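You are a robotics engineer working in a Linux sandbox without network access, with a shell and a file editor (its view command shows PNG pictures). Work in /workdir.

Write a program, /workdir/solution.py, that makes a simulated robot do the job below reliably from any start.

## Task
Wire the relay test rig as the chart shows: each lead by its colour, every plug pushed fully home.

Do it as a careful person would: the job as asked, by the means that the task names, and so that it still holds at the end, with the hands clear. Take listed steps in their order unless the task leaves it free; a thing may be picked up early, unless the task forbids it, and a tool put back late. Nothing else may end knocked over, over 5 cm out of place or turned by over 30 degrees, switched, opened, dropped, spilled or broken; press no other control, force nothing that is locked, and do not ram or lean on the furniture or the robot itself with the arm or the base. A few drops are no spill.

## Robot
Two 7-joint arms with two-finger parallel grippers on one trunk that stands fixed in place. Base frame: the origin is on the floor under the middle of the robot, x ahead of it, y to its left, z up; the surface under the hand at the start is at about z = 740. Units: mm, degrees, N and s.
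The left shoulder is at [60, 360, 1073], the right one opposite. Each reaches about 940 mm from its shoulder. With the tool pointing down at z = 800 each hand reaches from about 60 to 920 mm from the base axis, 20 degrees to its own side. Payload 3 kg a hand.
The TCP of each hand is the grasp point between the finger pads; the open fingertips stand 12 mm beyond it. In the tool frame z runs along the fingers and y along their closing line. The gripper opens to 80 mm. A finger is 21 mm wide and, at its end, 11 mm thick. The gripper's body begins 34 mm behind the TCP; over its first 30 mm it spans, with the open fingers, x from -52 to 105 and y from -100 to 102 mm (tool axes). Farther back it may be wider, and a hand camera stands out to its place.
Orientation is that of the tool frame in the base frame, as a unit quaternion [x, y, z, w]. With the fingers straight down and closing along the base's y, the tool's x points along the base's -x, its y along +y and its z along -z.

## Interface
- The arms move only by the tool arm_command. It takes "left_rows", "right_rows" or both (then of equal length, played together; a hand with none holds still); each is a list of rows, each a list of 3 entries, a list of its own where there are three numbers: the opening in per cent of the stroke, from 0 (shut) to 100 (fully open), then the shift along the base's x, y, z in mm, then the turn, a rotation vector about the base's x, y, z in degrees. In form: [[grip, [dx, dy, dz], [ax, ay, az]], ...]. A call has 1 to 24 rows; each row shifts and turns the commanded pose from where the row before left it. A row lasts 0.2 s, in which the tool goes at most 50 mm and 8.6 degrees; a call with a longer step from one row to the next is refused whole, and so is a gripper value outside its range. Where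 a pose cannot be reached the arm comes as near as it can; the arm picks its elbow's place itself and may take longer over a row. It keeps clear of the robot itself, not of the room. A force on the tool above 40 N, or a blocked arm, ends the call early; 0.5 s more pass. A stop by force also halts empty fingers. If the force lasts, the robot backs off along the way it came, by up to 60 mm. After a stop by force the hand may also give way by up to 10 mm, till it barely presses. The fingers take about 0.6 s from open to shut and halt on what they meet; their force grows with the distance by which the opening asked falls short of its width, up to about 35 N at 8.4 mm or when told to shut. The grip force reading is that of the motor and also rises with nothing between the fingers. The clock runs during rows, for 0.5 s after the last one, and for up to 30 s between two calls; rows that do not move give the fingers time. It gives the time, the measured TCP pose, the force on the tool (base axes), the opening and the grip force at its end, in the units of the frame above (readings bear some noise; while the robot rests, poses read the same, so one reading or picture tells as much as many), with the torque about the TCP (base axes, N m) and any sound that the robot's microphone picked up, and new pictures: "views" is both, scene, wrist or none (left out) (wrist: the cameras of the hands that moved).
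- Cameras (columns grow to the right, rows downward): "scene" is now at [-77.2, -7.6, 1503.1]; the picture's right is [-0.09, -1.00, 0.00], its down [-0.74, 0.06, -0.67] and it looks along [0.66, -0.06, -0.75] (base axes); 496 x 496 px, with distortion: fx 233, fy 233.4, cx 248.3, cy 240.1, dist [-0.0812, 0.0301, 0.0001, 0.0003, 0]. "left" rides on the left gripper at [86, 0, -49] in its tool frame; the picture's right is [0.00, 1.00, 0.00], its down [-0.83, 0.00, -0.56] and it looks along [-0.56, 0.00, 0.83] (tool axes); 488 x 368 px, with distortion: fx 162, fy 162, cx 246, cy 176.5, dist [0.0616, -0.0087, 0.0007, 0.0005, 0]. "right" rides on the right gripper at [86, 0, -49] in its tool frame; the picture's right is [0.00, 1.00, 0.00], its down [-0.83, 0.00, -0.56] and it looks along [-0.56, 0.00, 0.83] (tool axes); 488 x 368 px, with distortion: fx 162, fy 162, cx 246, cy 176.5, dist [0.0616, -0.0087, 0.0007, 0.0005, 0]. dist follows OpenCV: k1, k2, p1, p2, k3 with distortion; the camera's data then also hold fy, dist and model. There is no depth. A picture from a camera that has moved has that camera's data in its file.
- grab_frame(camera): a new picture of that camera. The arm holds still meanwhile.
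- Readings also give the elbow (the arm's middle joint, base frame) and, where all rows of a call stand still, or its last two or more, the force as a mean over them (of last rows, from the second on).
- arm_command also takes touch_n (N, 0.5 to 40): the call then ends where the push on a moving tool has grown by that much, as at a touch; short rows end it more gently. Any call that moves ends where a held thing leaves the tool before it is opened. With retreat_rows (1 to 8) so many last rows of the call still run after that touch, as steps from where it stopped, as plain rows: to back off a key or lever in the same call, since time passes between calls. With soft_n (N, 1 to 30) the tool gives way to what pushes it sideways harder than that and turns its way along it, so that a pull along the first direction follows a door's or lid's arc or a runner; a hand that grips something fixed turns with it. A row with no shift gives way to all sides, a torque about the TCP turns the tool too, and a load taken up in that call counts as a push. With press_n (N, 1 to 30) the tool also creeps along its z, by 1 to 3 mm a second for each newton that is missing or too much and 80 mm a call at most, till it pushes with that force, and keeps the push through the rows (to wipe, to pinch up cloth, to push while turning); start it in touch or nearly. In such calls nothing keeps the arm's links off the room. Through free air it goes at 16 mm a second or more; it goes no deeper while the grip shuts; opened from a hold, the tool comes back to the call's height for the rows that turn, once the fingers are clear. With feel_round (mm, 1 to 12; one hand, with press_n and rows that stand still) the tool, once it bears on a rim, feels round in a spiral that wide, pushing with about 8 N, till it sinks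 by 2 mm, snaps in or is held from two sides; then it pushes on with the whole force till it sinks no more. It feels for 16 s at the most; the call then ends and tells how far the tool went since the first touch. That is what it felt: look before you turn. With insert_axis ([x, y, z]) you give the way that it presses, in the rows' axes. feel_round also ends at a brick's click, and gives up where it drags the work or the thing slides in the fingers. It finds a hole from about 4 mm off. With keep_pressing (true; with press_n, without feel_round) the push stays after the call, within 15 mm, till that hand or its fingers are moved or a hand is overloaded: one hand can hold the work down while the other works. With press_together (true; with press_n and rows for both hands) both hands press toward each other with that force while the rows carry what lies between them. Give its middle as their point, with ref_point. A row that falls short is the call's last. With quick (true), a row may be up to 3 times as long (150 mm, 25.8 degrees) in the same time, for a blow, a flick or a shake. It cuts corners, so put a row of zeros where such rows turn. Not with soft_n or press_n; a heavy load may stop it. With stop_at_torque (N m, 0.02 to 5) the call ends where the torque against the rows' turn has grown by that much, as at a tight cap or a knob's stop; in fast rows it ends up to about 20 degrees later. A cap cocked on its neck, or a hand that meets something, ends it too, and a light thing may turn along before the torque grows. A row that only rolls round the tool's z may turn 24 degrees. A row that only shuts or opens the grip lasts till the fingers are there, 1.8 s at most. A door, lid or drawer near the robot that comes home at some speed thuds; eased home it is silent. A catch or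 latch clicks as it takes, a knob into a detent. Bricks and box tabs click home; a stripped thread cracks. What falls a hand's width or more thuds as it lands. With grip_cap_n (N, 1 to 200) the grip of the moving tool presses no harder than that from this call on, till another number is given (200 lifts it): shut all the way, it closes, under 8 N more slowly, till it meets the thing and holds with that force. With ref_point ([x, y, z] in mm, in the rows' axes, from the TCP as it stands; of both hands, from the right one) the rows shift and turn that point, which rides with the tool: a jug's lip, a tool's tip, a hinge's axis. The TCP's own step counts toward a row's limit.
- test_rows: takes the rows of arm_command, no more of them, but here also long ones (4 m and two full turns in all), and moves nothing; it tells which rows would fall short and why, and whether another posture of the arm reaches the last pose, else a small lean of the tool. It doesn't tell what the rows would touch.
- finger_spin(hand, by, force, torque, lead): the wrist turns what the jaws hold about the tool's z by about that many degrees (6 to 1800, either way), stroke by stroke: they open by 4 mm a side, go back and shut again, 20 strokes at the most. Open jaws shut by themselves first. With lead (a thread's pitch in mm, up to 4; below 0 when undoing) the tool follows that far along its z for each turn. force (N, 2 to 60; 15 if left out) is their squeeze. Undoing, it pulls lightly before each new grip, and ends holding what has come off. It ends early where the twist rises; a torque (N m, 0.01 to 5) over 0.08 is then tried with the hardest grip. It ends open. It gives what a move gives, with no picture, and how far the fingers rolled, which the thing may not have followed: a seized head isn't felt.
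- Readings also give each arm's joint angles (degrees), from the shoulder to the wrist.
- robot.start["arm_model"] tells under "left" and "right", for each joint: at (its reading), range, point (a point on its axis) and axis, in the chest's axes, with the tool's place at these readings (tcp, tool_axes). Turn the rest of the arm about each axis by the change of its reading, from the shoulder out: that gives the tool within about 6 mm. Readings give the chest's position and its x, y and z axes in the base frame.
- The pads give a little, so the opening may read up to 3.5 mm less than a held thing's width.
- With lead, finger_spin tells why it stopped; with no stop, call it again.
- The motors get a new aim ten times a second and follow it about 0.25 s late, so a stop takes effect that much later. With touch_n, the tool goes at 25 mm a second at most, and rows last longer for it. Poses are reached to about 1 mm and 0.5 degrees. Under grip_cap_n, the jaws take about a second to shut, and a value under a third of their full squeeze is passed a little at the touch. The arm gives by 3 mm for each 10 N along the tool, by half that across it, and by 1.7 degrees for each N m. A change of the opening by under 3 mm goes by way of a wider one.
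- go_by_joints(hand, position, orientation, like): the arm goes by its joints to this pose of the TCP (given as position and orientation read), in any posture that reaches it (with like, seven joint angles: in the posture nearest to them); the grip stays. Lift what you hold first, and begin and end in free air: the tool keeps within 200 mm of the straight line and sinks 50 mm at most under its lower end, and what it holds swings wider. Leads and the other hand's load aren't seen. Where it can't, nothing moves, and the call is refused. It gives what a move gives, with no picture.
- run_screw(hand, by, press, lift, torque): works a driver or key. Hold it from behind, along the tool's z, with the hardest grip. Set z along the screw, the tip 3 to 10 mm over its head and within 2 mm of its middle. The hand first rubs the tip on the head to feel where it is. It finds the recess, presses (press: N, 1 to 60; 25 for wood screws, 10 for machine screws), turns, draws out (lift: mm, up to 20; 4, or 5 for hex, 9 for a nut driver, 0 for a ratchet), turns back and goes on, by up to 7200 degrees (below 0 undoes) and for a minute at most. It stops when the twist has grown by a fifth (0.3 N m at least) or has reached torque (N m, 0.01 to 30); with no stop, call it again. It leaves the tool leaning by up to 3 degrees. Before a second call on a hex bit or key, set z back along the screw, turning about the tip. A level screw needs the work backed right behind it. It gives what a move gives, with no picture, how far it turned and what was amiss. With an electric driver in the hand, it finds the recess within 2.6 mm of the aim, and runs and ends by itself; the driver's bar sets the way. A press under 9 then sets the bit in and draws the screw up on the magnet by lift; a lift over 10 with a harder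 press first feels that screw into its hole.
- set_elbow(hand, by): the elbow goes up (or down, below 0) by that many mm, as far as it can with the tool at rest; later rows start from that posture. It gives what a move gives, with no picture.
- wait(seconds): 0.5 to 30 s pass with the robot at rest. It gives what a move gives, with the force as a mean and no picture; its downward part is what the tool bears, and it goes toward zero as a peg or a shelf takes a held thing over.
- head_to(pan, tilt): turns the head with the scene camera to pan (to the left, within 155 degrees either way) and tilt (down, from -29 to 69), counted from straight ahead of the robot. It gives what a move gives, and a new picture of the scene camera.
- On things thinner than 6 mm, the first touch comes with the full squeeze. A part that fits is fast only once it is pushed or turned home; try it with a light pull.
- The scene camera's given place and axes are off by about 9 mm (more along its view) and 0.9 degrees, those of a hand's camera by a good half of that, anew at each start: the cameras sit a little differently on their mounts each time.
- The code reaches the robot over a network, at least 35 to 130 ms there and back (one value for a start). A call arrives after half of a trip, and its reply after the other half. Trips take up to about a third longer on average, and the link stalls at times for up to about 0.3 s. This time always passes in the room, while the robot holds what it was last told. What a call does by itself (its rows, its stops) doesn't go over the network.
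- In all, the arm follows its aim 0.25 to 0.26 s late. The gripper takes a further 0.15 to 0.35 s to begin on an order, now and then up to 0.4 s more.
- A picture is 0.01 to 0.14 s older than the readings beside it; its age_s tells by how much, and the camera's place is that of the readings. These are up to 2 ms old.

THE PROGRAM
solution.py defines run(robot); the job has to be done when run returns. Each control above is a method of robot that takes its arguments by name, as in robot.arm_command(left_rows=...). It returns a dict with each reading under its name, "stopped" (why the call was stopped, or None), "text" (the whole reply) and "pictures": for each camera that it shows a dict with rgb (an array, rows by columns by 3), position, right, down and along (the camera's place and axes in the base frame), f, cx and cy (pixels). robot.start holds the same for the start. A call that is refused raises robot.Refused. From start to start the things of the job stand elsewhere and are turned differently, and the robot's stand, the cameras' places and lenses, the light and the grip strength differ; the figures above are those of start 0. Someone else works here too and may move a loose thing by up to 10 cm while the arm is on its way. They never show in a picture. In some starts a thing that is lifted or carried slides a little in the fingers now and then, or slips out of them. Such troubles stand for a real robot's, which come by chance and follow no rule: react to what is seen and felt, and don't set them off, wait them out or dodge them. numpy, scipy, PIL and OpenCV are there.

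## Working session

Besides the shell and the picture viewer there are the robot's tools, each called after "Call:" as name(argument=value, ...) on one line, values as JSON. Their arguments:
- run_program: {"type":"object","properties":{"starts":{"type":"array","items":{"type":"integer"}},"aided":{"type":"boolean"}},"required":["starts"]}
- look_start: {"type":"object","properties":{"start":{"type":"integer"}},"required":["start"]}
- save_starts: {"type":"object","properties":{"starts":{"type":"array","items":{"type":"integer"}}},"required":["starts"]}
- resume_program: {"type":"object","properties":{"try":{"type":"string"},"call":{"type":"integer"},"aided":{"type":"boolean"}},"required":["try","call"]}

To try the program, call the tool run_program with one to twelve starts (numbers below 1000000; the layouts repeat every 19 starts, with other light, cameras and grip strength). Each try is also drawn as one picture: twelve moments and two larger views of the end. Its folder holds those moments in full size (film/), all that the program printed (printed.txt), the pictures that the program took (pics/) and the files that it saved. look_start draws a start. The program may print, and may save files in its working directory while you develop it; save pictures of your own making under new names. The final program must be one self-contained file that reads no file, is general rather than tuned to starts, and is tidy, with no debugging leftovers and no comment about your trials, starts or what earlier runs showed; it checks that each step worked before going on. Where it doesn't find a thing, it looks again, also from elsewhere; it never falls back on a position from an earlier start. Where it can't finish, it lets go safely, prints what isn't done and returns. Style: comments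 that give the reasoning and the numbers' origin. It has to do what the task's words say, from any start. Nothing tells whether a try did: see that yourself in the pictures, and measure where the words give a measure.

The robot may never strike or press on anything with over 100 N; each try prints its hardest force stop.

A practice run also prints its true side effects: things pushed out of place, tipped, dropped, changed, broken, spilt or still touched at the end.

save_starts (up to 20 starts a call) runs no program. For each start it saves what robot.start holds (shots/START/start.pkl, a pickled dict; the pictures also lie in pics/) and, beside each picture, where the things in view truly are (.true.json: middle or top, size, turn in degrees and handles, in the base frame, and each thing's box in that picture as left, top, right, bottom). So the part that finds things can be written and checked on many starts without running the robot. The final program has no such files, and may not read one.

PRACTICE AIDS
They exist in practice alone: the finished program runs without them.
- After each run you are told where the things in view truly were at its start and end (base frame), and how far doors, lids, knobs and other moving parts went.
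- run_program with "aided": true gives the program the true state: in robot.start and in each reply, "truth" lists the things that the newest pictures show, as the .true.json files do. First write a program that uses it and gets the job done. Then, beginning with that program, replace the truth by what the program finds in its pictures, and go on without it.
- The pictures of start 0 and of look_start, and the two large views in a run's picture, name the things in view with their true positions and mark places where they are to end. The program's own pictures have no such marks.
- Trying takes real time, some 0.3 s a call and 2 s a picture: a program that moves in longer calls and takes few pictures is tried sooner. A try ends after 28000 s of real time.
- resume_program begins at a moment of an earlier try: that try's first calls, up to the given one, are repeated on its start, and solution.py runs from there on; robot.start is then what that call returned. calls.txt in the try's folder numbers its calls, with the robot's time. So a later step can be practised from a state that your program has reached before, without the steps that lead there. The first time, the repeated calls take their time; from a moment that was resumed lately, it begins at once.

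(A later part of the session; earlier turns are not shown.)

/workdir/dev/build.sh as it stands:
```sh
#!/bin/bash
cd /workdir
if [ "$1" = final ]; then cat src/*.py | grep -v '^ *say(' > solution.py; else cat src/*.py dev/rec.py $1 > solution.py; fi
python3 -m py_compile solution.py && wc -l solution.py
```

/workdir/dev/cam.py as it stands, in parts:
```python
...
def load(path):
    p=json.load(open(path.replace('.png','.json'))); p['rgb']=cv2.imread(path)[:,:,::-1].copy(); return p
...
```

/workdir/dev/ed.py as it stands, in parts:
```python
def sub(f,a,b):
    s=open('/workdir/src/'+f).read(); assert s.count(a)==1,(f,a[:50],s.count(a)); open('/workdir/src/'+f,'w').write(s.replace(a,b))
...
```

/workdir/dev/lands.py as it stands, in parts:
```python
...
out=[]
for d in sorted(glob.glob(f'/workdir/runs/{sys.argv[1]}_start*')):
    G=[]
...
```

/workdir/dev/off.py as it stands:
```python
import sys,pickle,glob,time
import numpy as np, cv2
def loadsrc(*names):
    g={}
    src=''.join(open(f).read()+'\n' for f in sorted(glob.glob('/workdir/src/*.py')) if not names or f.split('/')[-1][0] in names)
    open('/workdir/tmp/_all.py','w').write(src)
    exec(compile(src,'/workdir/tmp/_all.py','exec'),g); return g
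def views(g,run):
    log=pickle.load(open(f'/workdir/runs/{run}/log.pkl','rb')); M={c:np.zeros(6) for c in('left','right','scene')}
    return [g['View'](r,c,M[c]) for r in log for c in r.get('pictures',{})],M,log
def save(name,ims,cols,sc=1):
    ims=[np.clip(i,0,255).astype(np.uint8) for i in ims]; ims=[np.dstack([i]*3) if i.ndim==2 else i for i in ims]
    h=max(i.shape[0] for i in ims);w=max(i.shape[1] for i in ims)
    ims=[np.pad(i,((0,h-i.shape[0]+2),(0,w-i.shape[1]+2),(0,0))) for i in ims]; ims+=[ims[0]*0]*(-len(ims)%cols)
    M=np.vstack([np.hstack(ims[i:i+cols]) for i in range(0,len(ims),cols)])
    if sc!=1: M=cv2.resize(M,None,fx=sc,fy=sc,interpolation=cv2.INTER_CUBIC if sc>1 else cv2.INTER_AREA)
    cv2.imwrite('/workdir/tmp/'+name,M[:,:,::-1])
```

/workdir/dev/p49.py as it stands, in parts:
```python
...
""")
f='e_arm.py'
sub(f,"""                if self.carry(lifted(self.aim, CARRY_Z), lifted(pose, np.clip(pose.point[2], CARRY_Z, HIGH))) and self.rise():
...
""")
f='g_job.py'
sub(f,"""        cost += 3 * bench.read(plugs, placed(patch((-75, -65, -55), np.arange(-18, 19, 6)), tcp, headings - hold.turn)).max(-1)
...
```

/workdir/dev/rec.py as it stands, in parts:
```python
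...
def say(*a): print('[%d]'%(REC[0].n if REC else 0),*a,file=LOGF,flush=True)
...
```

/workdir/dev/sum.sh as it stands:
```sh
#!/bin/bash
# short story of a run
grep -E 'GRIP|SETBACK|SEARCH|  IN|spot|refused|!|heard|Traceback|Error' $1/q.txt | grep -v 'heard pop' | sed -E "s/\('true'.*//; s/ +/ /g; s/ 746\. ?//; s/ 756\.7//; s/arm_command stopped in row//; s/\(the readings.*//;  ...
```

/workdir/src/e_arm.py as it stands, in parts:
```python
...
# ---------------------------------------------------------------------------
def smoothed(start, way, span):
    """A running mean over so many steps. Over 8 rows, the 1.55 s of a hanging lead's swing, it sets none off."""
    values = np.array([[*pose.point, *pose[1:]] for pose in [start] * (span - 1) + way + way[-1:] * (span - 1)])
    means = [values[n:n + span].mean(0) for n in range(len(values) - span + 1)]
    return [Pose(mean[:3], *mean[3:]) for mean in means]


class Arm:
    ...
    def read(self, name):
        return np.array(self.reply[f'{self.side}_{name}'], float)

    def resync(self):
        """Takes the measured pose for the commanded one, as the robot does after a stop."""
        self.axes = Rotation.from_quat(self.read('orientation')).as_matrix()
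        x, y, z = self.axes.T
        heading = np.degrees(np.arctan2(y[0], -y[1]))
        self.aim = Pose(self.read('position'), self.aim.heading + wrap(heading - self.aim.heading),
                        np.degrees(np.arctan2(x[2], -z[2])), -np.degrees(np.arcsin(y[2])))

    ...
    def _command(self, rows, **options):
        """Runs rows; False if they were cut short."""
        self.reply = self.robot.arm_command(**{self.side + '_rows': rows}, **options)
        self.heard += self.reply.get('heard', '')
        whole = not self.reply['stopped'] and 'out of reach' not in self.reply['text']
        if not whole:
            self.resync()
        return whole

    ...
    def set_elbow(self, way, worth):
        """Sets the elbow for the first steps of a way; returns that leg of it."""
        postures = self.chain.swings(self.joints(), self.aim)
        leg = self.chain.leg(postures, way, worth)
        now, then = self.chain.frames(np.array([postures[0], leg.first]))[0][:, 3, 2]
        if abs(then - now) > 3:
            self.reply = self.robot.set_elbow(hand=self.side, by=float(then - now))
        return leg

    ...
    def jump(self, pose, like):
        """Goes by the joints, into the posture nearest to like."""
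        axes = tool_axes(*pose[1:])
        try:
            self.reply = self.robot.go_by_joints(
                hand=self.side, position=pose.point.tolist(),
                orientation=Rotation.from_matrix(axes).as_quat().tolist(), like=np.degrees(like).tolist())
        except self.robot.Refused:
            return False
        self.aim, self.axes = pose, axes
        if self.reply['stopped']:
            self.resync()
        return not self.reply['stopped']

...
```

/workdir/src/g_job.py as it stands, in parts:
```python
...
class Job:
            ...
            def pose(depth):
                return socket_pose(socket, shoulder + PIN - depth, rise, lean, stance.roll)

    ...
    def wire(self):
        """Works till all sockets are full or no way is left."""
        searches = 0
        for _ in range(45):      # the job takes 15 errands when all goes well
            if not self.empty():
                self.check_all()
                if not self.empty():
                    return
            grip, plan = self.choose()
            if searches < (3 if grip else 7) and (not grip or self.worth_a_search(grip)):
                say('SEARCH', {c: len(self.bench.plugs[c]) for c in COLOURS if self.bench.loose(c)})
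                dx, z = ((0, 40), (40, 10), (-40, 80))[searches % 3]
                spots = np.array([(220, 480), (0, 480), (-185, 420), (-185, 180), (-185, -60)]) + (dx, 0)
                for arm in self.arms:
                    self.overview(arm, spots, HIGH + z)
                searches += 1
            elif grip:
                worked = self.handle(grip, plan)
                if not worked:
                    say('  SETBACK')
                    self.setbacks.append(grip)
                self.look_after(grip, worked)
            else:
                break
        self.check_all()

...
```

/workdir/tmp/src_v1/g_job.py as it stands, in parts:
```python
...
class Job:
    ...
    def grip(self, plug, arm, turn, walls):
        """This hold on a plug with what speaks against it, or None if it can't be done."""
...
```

```bash
cd /workdir/dev && cat > ends.py <<'EOF'
# ends.py RUN : the closing inspection pictures (meter, jig, supply) of each start
import sys,glob,cv2,numpy as np
from off import save
ims=[]
for d in sorted(glob.glob(f'/workdir/runs/{sys.argv[1]}_start*')):
    P=sorted(glob.glob(d+'/pics/*.png'),key=lambda p:int(p.split('/')[-1].split('_')[0]))[-10:]
    for k in (8,4,1):
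        im=np.ascontiguousarray(cv2.imread(P[k])[125:265,70:420,::-1]); cv2.putText(im,d.split('start')[-1],(3,14),0,0.5,(255,0,0),1); ims.append(im)
save('a.png',ims[:18],3,1.4); save('b.png',ims[18:] or ims[:1],3,1.4)
EOF
python3 ends.py 040
```

```text
(no output)
```

View /workdir/tmp/a.png

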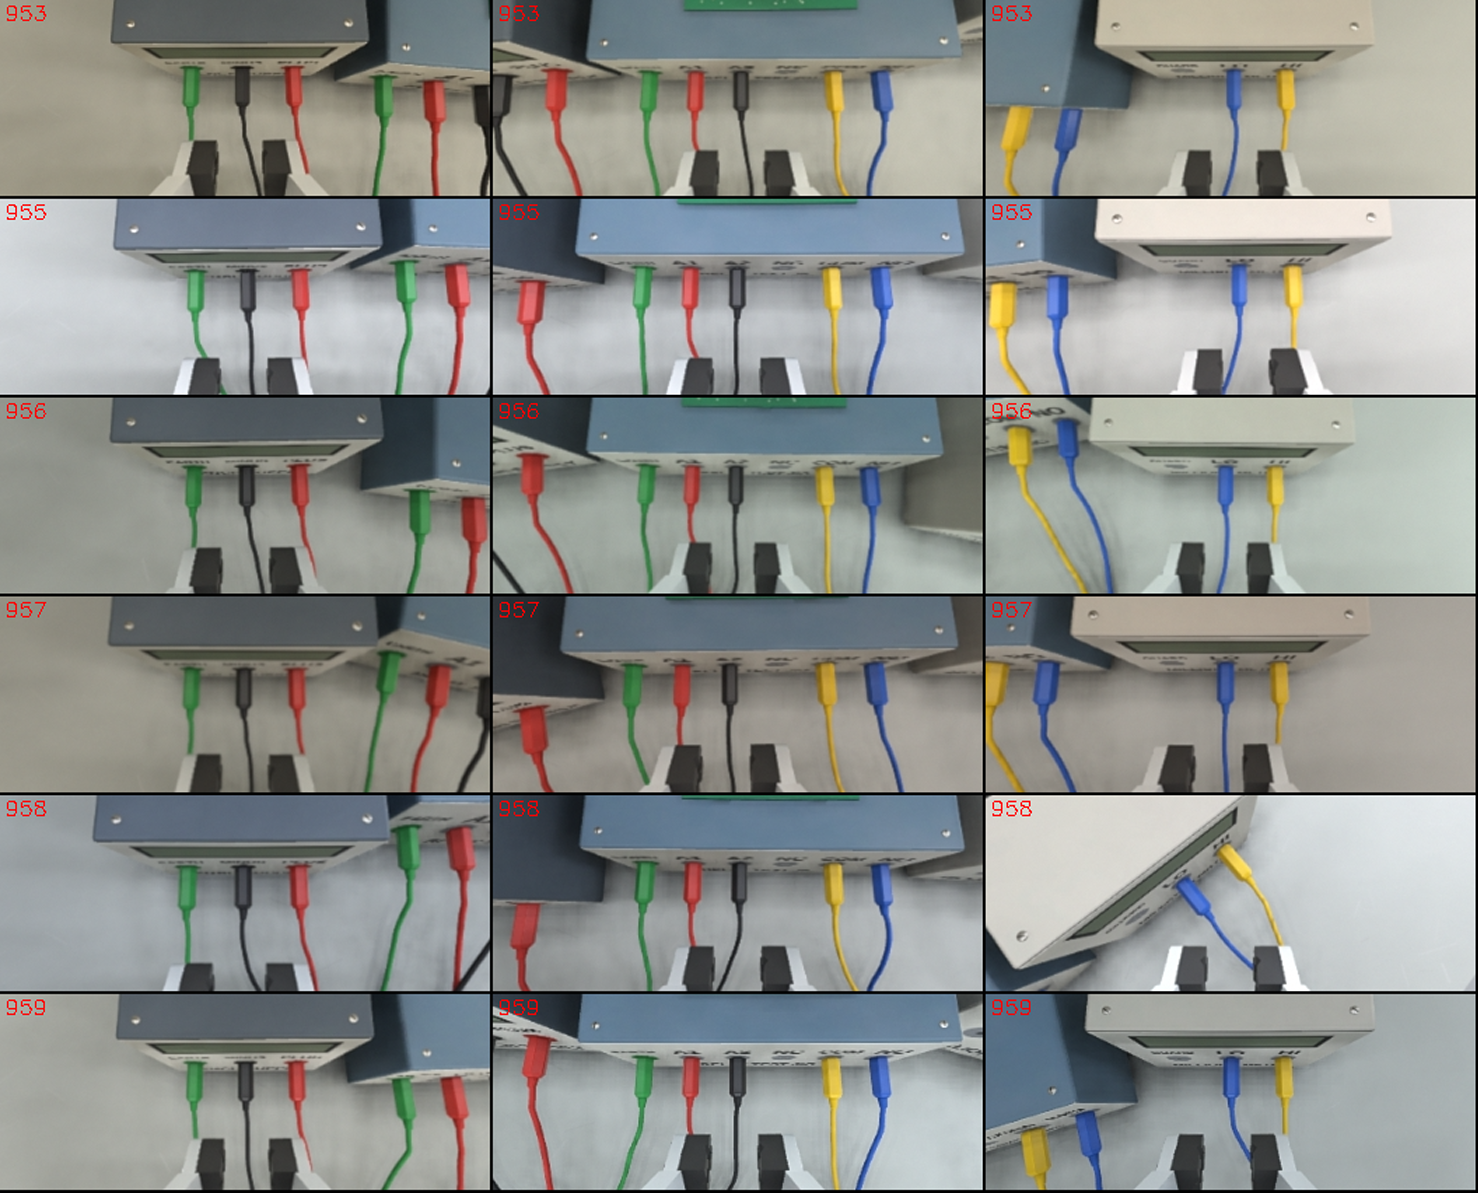

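View /workdir/tmp/b.png

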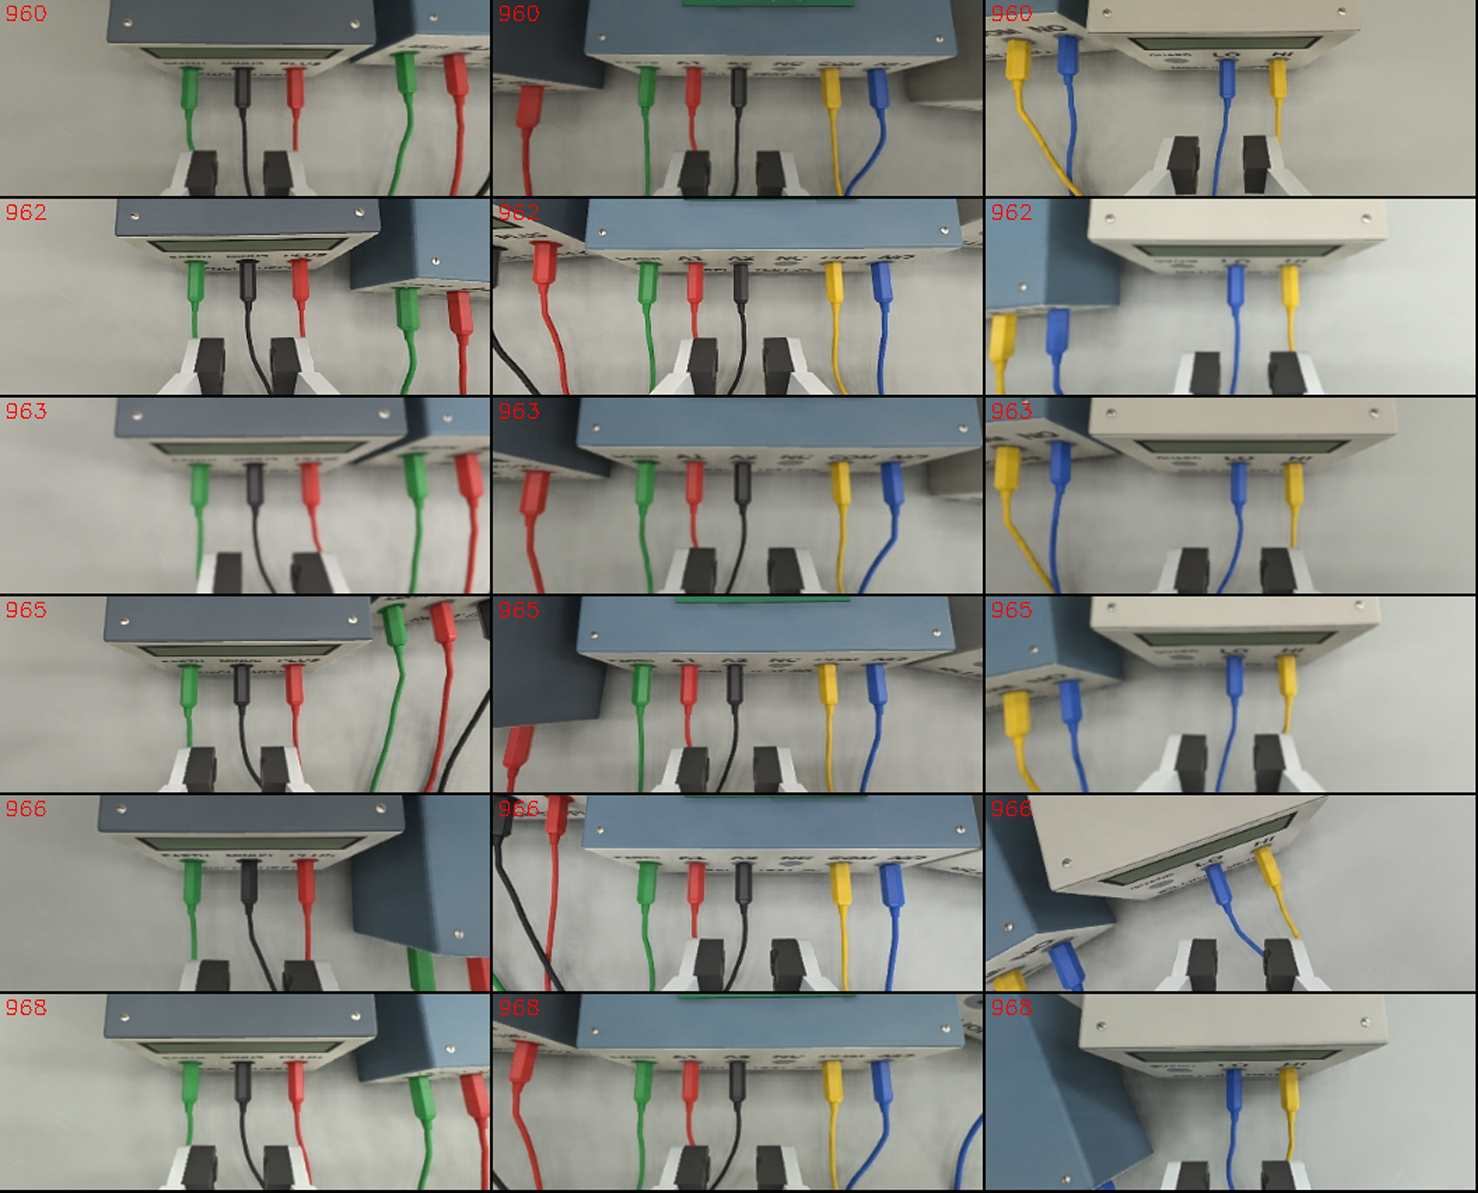

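```bash
cd /workdir && dev/build.sh
```

```text
1912 solution.py
```

Call:
run_program(starts=[955], aided=true)

```text
start 955: the program ran to its end; ended at 1553 s after 942 calls; force stops 0; side effects: none; picture: runs/041_start955/film.png
truly, at the start (base frame, mm): red test lead middle [337.0, 57.0, 742.0]; red banana plug middle [323.0, 293.0, 746.0], turned -151.0 degrees; red banana plug middle [351.0, -180.0, 746.0], turned 37.0 degrees; blue test lead middle [441.0, -73.0, 743.0]; blue banana plug middle [392.0, 158.0, 746.0], turned -170.0 degrees; blue banana plug middle [491.0, -304.0, 746.0], turned 9.0 degrees; green test lead middle [427.0, -25.0, 742.0]; green banana plug middle [444.0, 211.0, 746.0], turned 164.0 degrees; green banana plug middle [415.0, -261.0, 746.0], turned 179.0 degrees; yellow test lead middle [521.0, 95.0, 742.0]; yellow banana plug middle [534.0, 329.0, 746.0], turned 63.0 degrees; yellow banana plug middle [496.0, -138.0, 746.0], turned -175.0 degrees; black test lead middle [520.0, 5.0, 743.0]; black banana plug middle [516.0, 240.0, 746.0], turned -170.0 degrees; black banana plug middle [517.0, -230.0, 746.0], turned -11.0 degrees; milliohm meter middle [671.0, -230.0, 802.0], turned -99.0 degrees
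truly, at the end (base frame, mm): red test lead middle [461.0, 145.0, 766.0]; red banana plug middle [582.0, 222.0, 792.0], turned 91.0 degrees; red banana plug middle [590.0, 92.0, 792.0], turned 71.0 degrees; blue test lead middle [454.0, -127.0, 763.0]; blue banana plug middle [570.0, -215.0, 792.0], turned 85.0 degrees; green test lead middle [465.0, 212.0, 762.0]; green banana plug middle [579.0, 312.0, 792.0], turned 93.0 degrees; green banana plug middle [591.0, 132.0, 792.0], turned 89.0 degrees; yellow test lead middle [460.0, -130.0, 763.0]; yellow banana plug middle [561.0, -259.0, 792.0], turned -99.0 degrees; black test lead middle [468.0, 155.0, 761.0]; black banana plug middle [589.0, 52.0, 792.0], turned 90.0 degrees; black banana plug middle [581.0, 267.0, 792.0], turned 94.0 degrees; adapter plate middle [412.0, -960.0, 752.0], turned -86.0 degrees; yellow scrap tray middle [497.0, 990.0, 754.0], turned -90.0 degrees
The rig is wired as the chart shows.
```

```bash
cd /workdir && cp tmp/final1.py solution.py; dev/sum.sh runs/041_start955 100; grep -B8 -A4 'passed its limit' runs/041_start955/q.txt | cut -c1-170; diff <(cut -d' ' -f1,4 runs/040_start955/calls.txt) <(cut -d' ' -f1,4 runs/041_start955/calls.txt) | head -3; grep -B7 -A3 'passed its limit' runs/032_start201/q.txt | cut -c1-150
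```

```text
[47] stow blue [394 150] 101 R 0 44 jig 5 
[109] stow red [322 290] 96 L 0 44 jig 1 
[169] stow green [443 202] 86 L 0 44 jig 0 
[226] fetch yellow [ 494 -128] -83 R -70 44 jig 4 
[264] fetch black [ 517 -221] -90 L -70 44 jig 2 
[303] stow black [ 469 -206] -73 L 0 41 jig 2 
[356] plug yellow [ 440 -160] -82 R 0 44 jig 4  SB
[433] plug yellow [501 -0] 21 R 0 44 jig 4  IN True 
[483] plug yellow [ 405 -326] -78 R 0 44 meter 2  IN True 
[525] plug black [477 460] 179 L 0 44 jig 2  IN True 
[581] plug black [414 373] 64 L 0 44 supply 1  IN True 
[622] plug green [478 492] -177 L 0 44 jig 0  IN True 
[674] plug green [430 444] 61 L 0 44 supply 0  IN True 
[714] plug blue [ 487 -471] -179 R 0 44 jig 5  IN True 
[766] plug blue [ 410 -381] -70 R 0 44 meter 1  IN True 
[807] plug red [474 550] 173 L 0 44 jig 1  IN True 
[859] plug red [406 417] 61 R 0 44 supply 2  IN True 
50c50
< 50 arm_command
---
[1021]   ranked [('yel', -377, 'r', -110, 44, 'f', 1.5, 1.5), ('yel', -377, 'r', 180, 44, 'f', 1.6, 1.6), ('yel', -377, 'r', -110, 50, 'f', 1.7, 1.7),
[1021]   way fetch yellow right [-10. -10. -10. -10. -10. -10. -10. -10. -10. -10.] None
[1021]   way fetch yellow right [-10. -10. -10. -10. -10. -10. -10. -10. -10. -10.] None
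[1021]   way fetch yellow right [-10. -10. -10. -10. -10. -10. -10. -10. -10. -10.] None
[1021]   way fetch yellow right [9.2] (array([ 429.2, -413.4,  755.7]), -75.0, 0.0)
[1021] 1872 GRIP fetch yellow [ 439.4 -377.3  746. ] -65 right 0 0 meter 2
[1025]   sighted [(array([ 438.4, -376.2,  746. ]), -65, 1.19)] 2.1
[1028]     ! arm_command stopped in row 5 (right hand): the force on the tool passed its limit at 40 N (the readings are from after the []
[1028]   SETBACK
[1043]   hidden {}
[1043]   ranked [('yel', -378, 'r', -110, 44, 'f', 1.8, 1.8), ('yel', -378, 'r', 180, 44, 'f', 1.8, 1.8), ('yel', -378, 'r', -110, 50, 'f', 1.9, 1.9),
```

```bash
cd /workdir && dev/q 041_start955 356 425 'hidden|ranked|way|landing' 170 | head -34; python3 - <<'EOF'
import glob,json,numpy as np
P=sorted(glob.glob('/workdir/runs/040_start955/pics/*.json'),key=lambda p:int(p.split('/')[-1].split('_')[0]))
print(json.load(open(P[20])).keys())
out=[]
for p in P:
    j=json.load(open(p)); pos=np.array(j.get('position',j.get('place',[0,0,0])))
    if pos[2]<945: out.append('%s:%d,%d,%d'%(p.split('/')[-1].replace('.json','').replace('_left','L').replace('_right','R'),*pos))
print(' '.join(out))
EOF
```

```text
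[356] 456 GRIP plug yellow [ 440.9 -160.6 746. ] -82 right 0 44 jig 4 
[363] sighted [(([ 441.5, -160.6, 746. ]), -82, 1.1)] 0.0
[366] sighted [(([ 440.8, -160.7, 746. ]), -82, 1.1)] 0.0
[370] down [1.8 0.7 0.8] [-0.3 0.3 0.5]
[371] shut 13.0 20.9 [0. 0.1 0.3] [1.8 0.7 0.8]
[385] carried True [ -33.8 72.5 76.3 137.9 -130.8 83.2 -65.2] 12.4
[386] held 29.5 12.4 ('true', [511.0, -23.0, 825.0], ([30.2, -0.6, -9.4]), 97)
[386] resight jig 6 [595.3 33.5 -1.9]
[386] [594.8 33. -1.8]
[386] stance Stance(lean=44.0, roll=0.0, room=13.3)
[392] before [ 0.2 -0.1 0.6] [1. 0. 0.1] ('true', [563.0, -26.0, 794.0], ([30.4, 0.1, -9.6]), 97) [592.9 -27. 792. ]
[393] touch 0.2 [ 0. 1.2 -0.1]
[394] felt 6.0 [ 0.2 5.8 -3.3] 
[395] pushed 6.1 [-10.4 -1.9 0.2] [ 0.3 -0.9 -1.1] 
[396] pushed 6.6 [-9.2 0.2 -1.8] [0.4 0.2 0. ] 
[397] pushed 7.1 [-8.2 -0.1 -1.7] [-0.1 -0.2 -0.1] 
[398] pushed 7.8 [-7.5 0. -1.3] [-0.1 -0.5 -0.1] 
[399] pushed 8.6 [-5.9 0.5 -0.6] [-0.5 -0.1 0.4] 
[400] pushed 9.9 [-6.4 -0.3 -0.3] [-0.3 -0.6 0.1] 
[401] pushed 10.8 [-7.7 -0.3 -2.4] [ 0. -0.8 0.4] 
[420] relocate jig [594.8 33. -1.8] [595.6 31. -1.8] [2. 2. 2. 2. 2. 2.]
[420] resight jig 6 [594.8 33. -1.8]
[420] [595.5 33.4 -1.8]
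[420] resight jig 6 [595.5 33.4 -1.8]
[420] [595.6 33.4 -1.8]
[420] SETBACK
dict_keys(['position', 'right', 'down', 'along', 'f', 'cx', 'cy', 'fy', 'dist', 'model', 'age_s'])
066L:353,-185,888 141R:390,164,887 209L:443,217,884 270L:541,-228,886 309L:468,-211,887 378R:519,-135,890 414R:447,-171,886 438R:517,-23,929 469R:410,-331,885 482R:495,-248,931 510L:460,541,888 534L:520,96,929 567L:404,429,888 582L:513,220,931 608L:947,496,889 637L:518,56,931 667L:419,387,886 680L:511,268,930 706L:458,491,888 729L:521,136,930 763L:425,478,886 777L:511,309,930 805R:472,-516,889 827R:515,-64,931 860R:404,-412,887 873R:502,-204,931
```

```bash
cd /workdir && python3 - <<'EOF'
import glob,json,numpy as np
d='/workdir/runs/040_start955'
P={int(p.split('/')[-1].split('_')[0]):p for p in glob.glob(d+'/pics/*.json')}
L=[l.split() for l in open(d+'/calls.txt')]
print(len(L),sorted(P)[:30])
def show(a,b):
    o=[]
    for i in range(a,b):
        n,t,_,name=L[i][:4]; dt=float(t)-float(L[i-1][1])
        o.append({'test_rows':'t','arm_command':'a%.1f'%dt,'set_elbow':'E','go_by_joints':'J'}[name]+('[%s]'%n if int(n)%10==0 else ''))
    print(' '.join(o))
show(44,135); print(); show(245,400)
for n in sorted(P):
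    if 45<n<145 or 250<n<420: print(n,P[n][-9:-5],np.round(json.load(open(P[n]))['position']).astype(int).tolist(),end='; ')
EOF
```

```text
873 [0, 23, 26, 30, 33, 43, 47, 50, 54, 58, 62, 66, 111, 115, 119, 122, 126, 138, 141, 183, 186, 191, 194, 197, 206, 209, 248, 253, 257, 260]
t a2.1 a0.8 t a3.6 a0.7[50] t a1.5 a0.8 a2.2 a1.2 a0.9 a1.0 a0.9 a1.6 a1.1[60] a1.1 E t a5.4 a0.7 a5.4 a4.9 t a5.4 a0.7[70] t a5.3 a0.7 t a2.8 t a2.6 t a5.4 a0.7[80] E t a4.2 t a2.4 a1.9 a1.4 a0.9 t a1.9[90] a0.7 t a2.7 a0.8 E t a2.5 a0.8 t a2.6[100] a0.7 t a2.4 a0.7 t a4.9 t a2.9 t a1.2[110] J t a1.3 a0.8 t a1.6 a0.7 a1.9 a1.2 a0.9[120] a1.0 a0.9 a1.6 a1.3 a1.1 t a5.3 a0.8 t a2.2[130] a5.4 a4.8 t a5.3 a0.8

a1.9 a1.3 a1.0 t a1.9[250] a0.8 t a3.7 a0.8 t a2.6 a0.7 t a2.3 a0.8[260] t a1.7 t a0.7 J t a1.9 a0.8 t a1.6[270] a0.7 a3.1 E a1.2 a0.9 a0.9 a1.6 a1.7 a1.2 E[280] t a5.4 a0.7 E a5.4 a4.8 t a5.4 a0.7 t[290] a5.3 a0.8 t a2.4 t a2.5 t a5.4 a0.7 E[300] t a5.4 E t a2.3 a1.6 a1.3 a1.0 t a1.9[310] a0.8 E t a2.8 a0.7 E t a2.5 a0.8 t[320] a2.6 a0.7 t a2.3 a0.8 t a4.1 t a2.2 E[330] t a4.4 a0.7 t a1.5 a0.8 a2.0 a1.1 a1.0 a0.9[340] a1.0 a1.5 a1.3 a1.2 t a1.7 t a0.7 a1.8 a1.3[350] a1.0 E t a2.0 a0.7 t a3.0 a0.7 t a2.5[360] a0.8 t a2.3 a0.8 E t a2.9 a0.7 t a1.6[370] a0.7 a1.8 a1.2 a0.9 a1.0 a0.9 a1.5 a1.4 a1.1 t[380] a5.3 a5.5 a4.7 t a5.1 t a2.3 t a5.4 a0.7[390] t a3.8 a0.7 t a1.0 a1.3 a1.0 a1.7 a4.2 a2.1[400]
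47 left [459, 185, 995]; 50 left [470, 43, 997]; 54 left [510, 39, 994]; 58 left [540, 61, 1175]; 62 left [355, -185, 985]; 66 left [353, -185, 889]; 111 left [930, 580, 986]; 115 left [639, 542, 1003]; 119 left [422, 394, 1008]; 122 left [458, 109, 1003]; 126 left [459, -134, 1008]; 138 ight [390, 166, 986]; 141 ight [390, 164, 888]; 253 left [645, 539, 1002]; 257 left [421, 392, 1008]; 260 left [455, 111, 1006]; 263 left [461, -138, 1007]; 267 left [543, -227, 985]; 270 left [541, -228, 886]; 288 left [493, -210, 985]; 291 left [421, 393, 1012]; 294 left [457, 112, 1001]; 297 left [458, -138, 1010]; 306 left [469, -213, 989]; 309 left [469, -211, 888]; 352 left [945, 501, 986]; 356 left [647, 537, 1006]; 360 left [418, 395, 1004]; 363 left [455, 109, 1009]; 366 left [458, -136, 1006]; 375 ight [524, -134, 986]; 378 ight [520, -135, 890]; 398 ight [472, -166, 989]; 401 ight [407, -337, 1005]; 404 ight [458, -56, 1006]; 407 ight [456, 197, 1006]; 411 ight [453, -176, 986]; 414 ight [447, -171, 886]; 
```

```bash
cd /workdir/dev && cat > p50.py <<'EOF'
from ed import *
f='e_arm.py'
sub(f,'''    def resync(self):''','''    def note(self, reply):
        """Keeps a reply, and tells the operator of a knock or a drop."""
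        self.reply, heard = reply, reply.get('heard', '')
        self.heard += heard
        for cue, mishap in MISHAPS.items():
            if cue in (reply['stopped'] or '') + heard:
                print(f"At {reply['time']:.0f} s, with the {self.side} hand at {self.read('position').round()}, {mishap}.")

    def resync(self):''')
sub(f,'''def smoothed(start, way, span):''','''MISHAPS = {'passed its limit': 'it met something hard', 'left the tool': 'it lost its hold', 'thud': 'something fell'}


def smoothed(start, way, span):''')
sub(f,"""        self.reply = self.robot.arm_command(**{self.side + '_rows': rows}, **options)
        self.heard += self.reply.get('heard', '')
""","""        self.note(self.robot.arm_command(**{self.side + '_rows': rows}, **options))
""")
sub(f,"""            self.reply = self.robot.set_elbow(hand=self.side, by=float(then - now))
""","""            self.note(self.robot.set_elbow(hand=self.side, by=float(then - now)))
""")
sub(f,"""            self.reply = self.robot.go_by_joints(
                hand=self.side, position=pose.point.tolist(),
                orientation=Rotation.from_matrix(axes).as_quat().tolist(), like=np.degrees(like).tolist())
""","""            self.note(self.robot.go_by_joints(
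                hand=self.side, position=pose.point.tolist(),
                orientation=Rotation.from_matrix(axes).as_quat().tolist(), like=np.degrees(like).tolist()))
""")
sub('g_job.py',"""                    say('  SETBACK')
""","""                    say('  SETBACK')
                    print(f'A try to {grip.errand} the {grip.plug.colour} lead came to nothing; looking again.')
""")
EOF
python3 p50.py && python3 - <<'EOF'
from pic import *
import collections
c=collections.Counter()
for run in ('037_start263','032_start201'):
    try: log=load(run)
    except Exception as e: print(run,e); continue
    for r in log: c[r['call'][1],type(r.get('heard','')).__name__,type(r['stopped']).__name__,'time' in r]+=1
print(c)
EOF
cd .. && dev/build.sh final && awk 'length>124{print FNR": "$0}' solution.py; grep -cE 'say\(|TRUTH' solution.py; cp solution.py tmp/final2.py; cp -r src tmp/src_v4g
```

```text
032_start201 list index out of range
Counter({('arm_command', 'str', 'NoneType', True): 632, ('set_elbow', 'str', 'NoneType', True): 58, ('arm_command', 'str', 'str', True): 18, ('go_by_joints', 'str', 'NoneType', True): 4})
1860 solution.py
0
```

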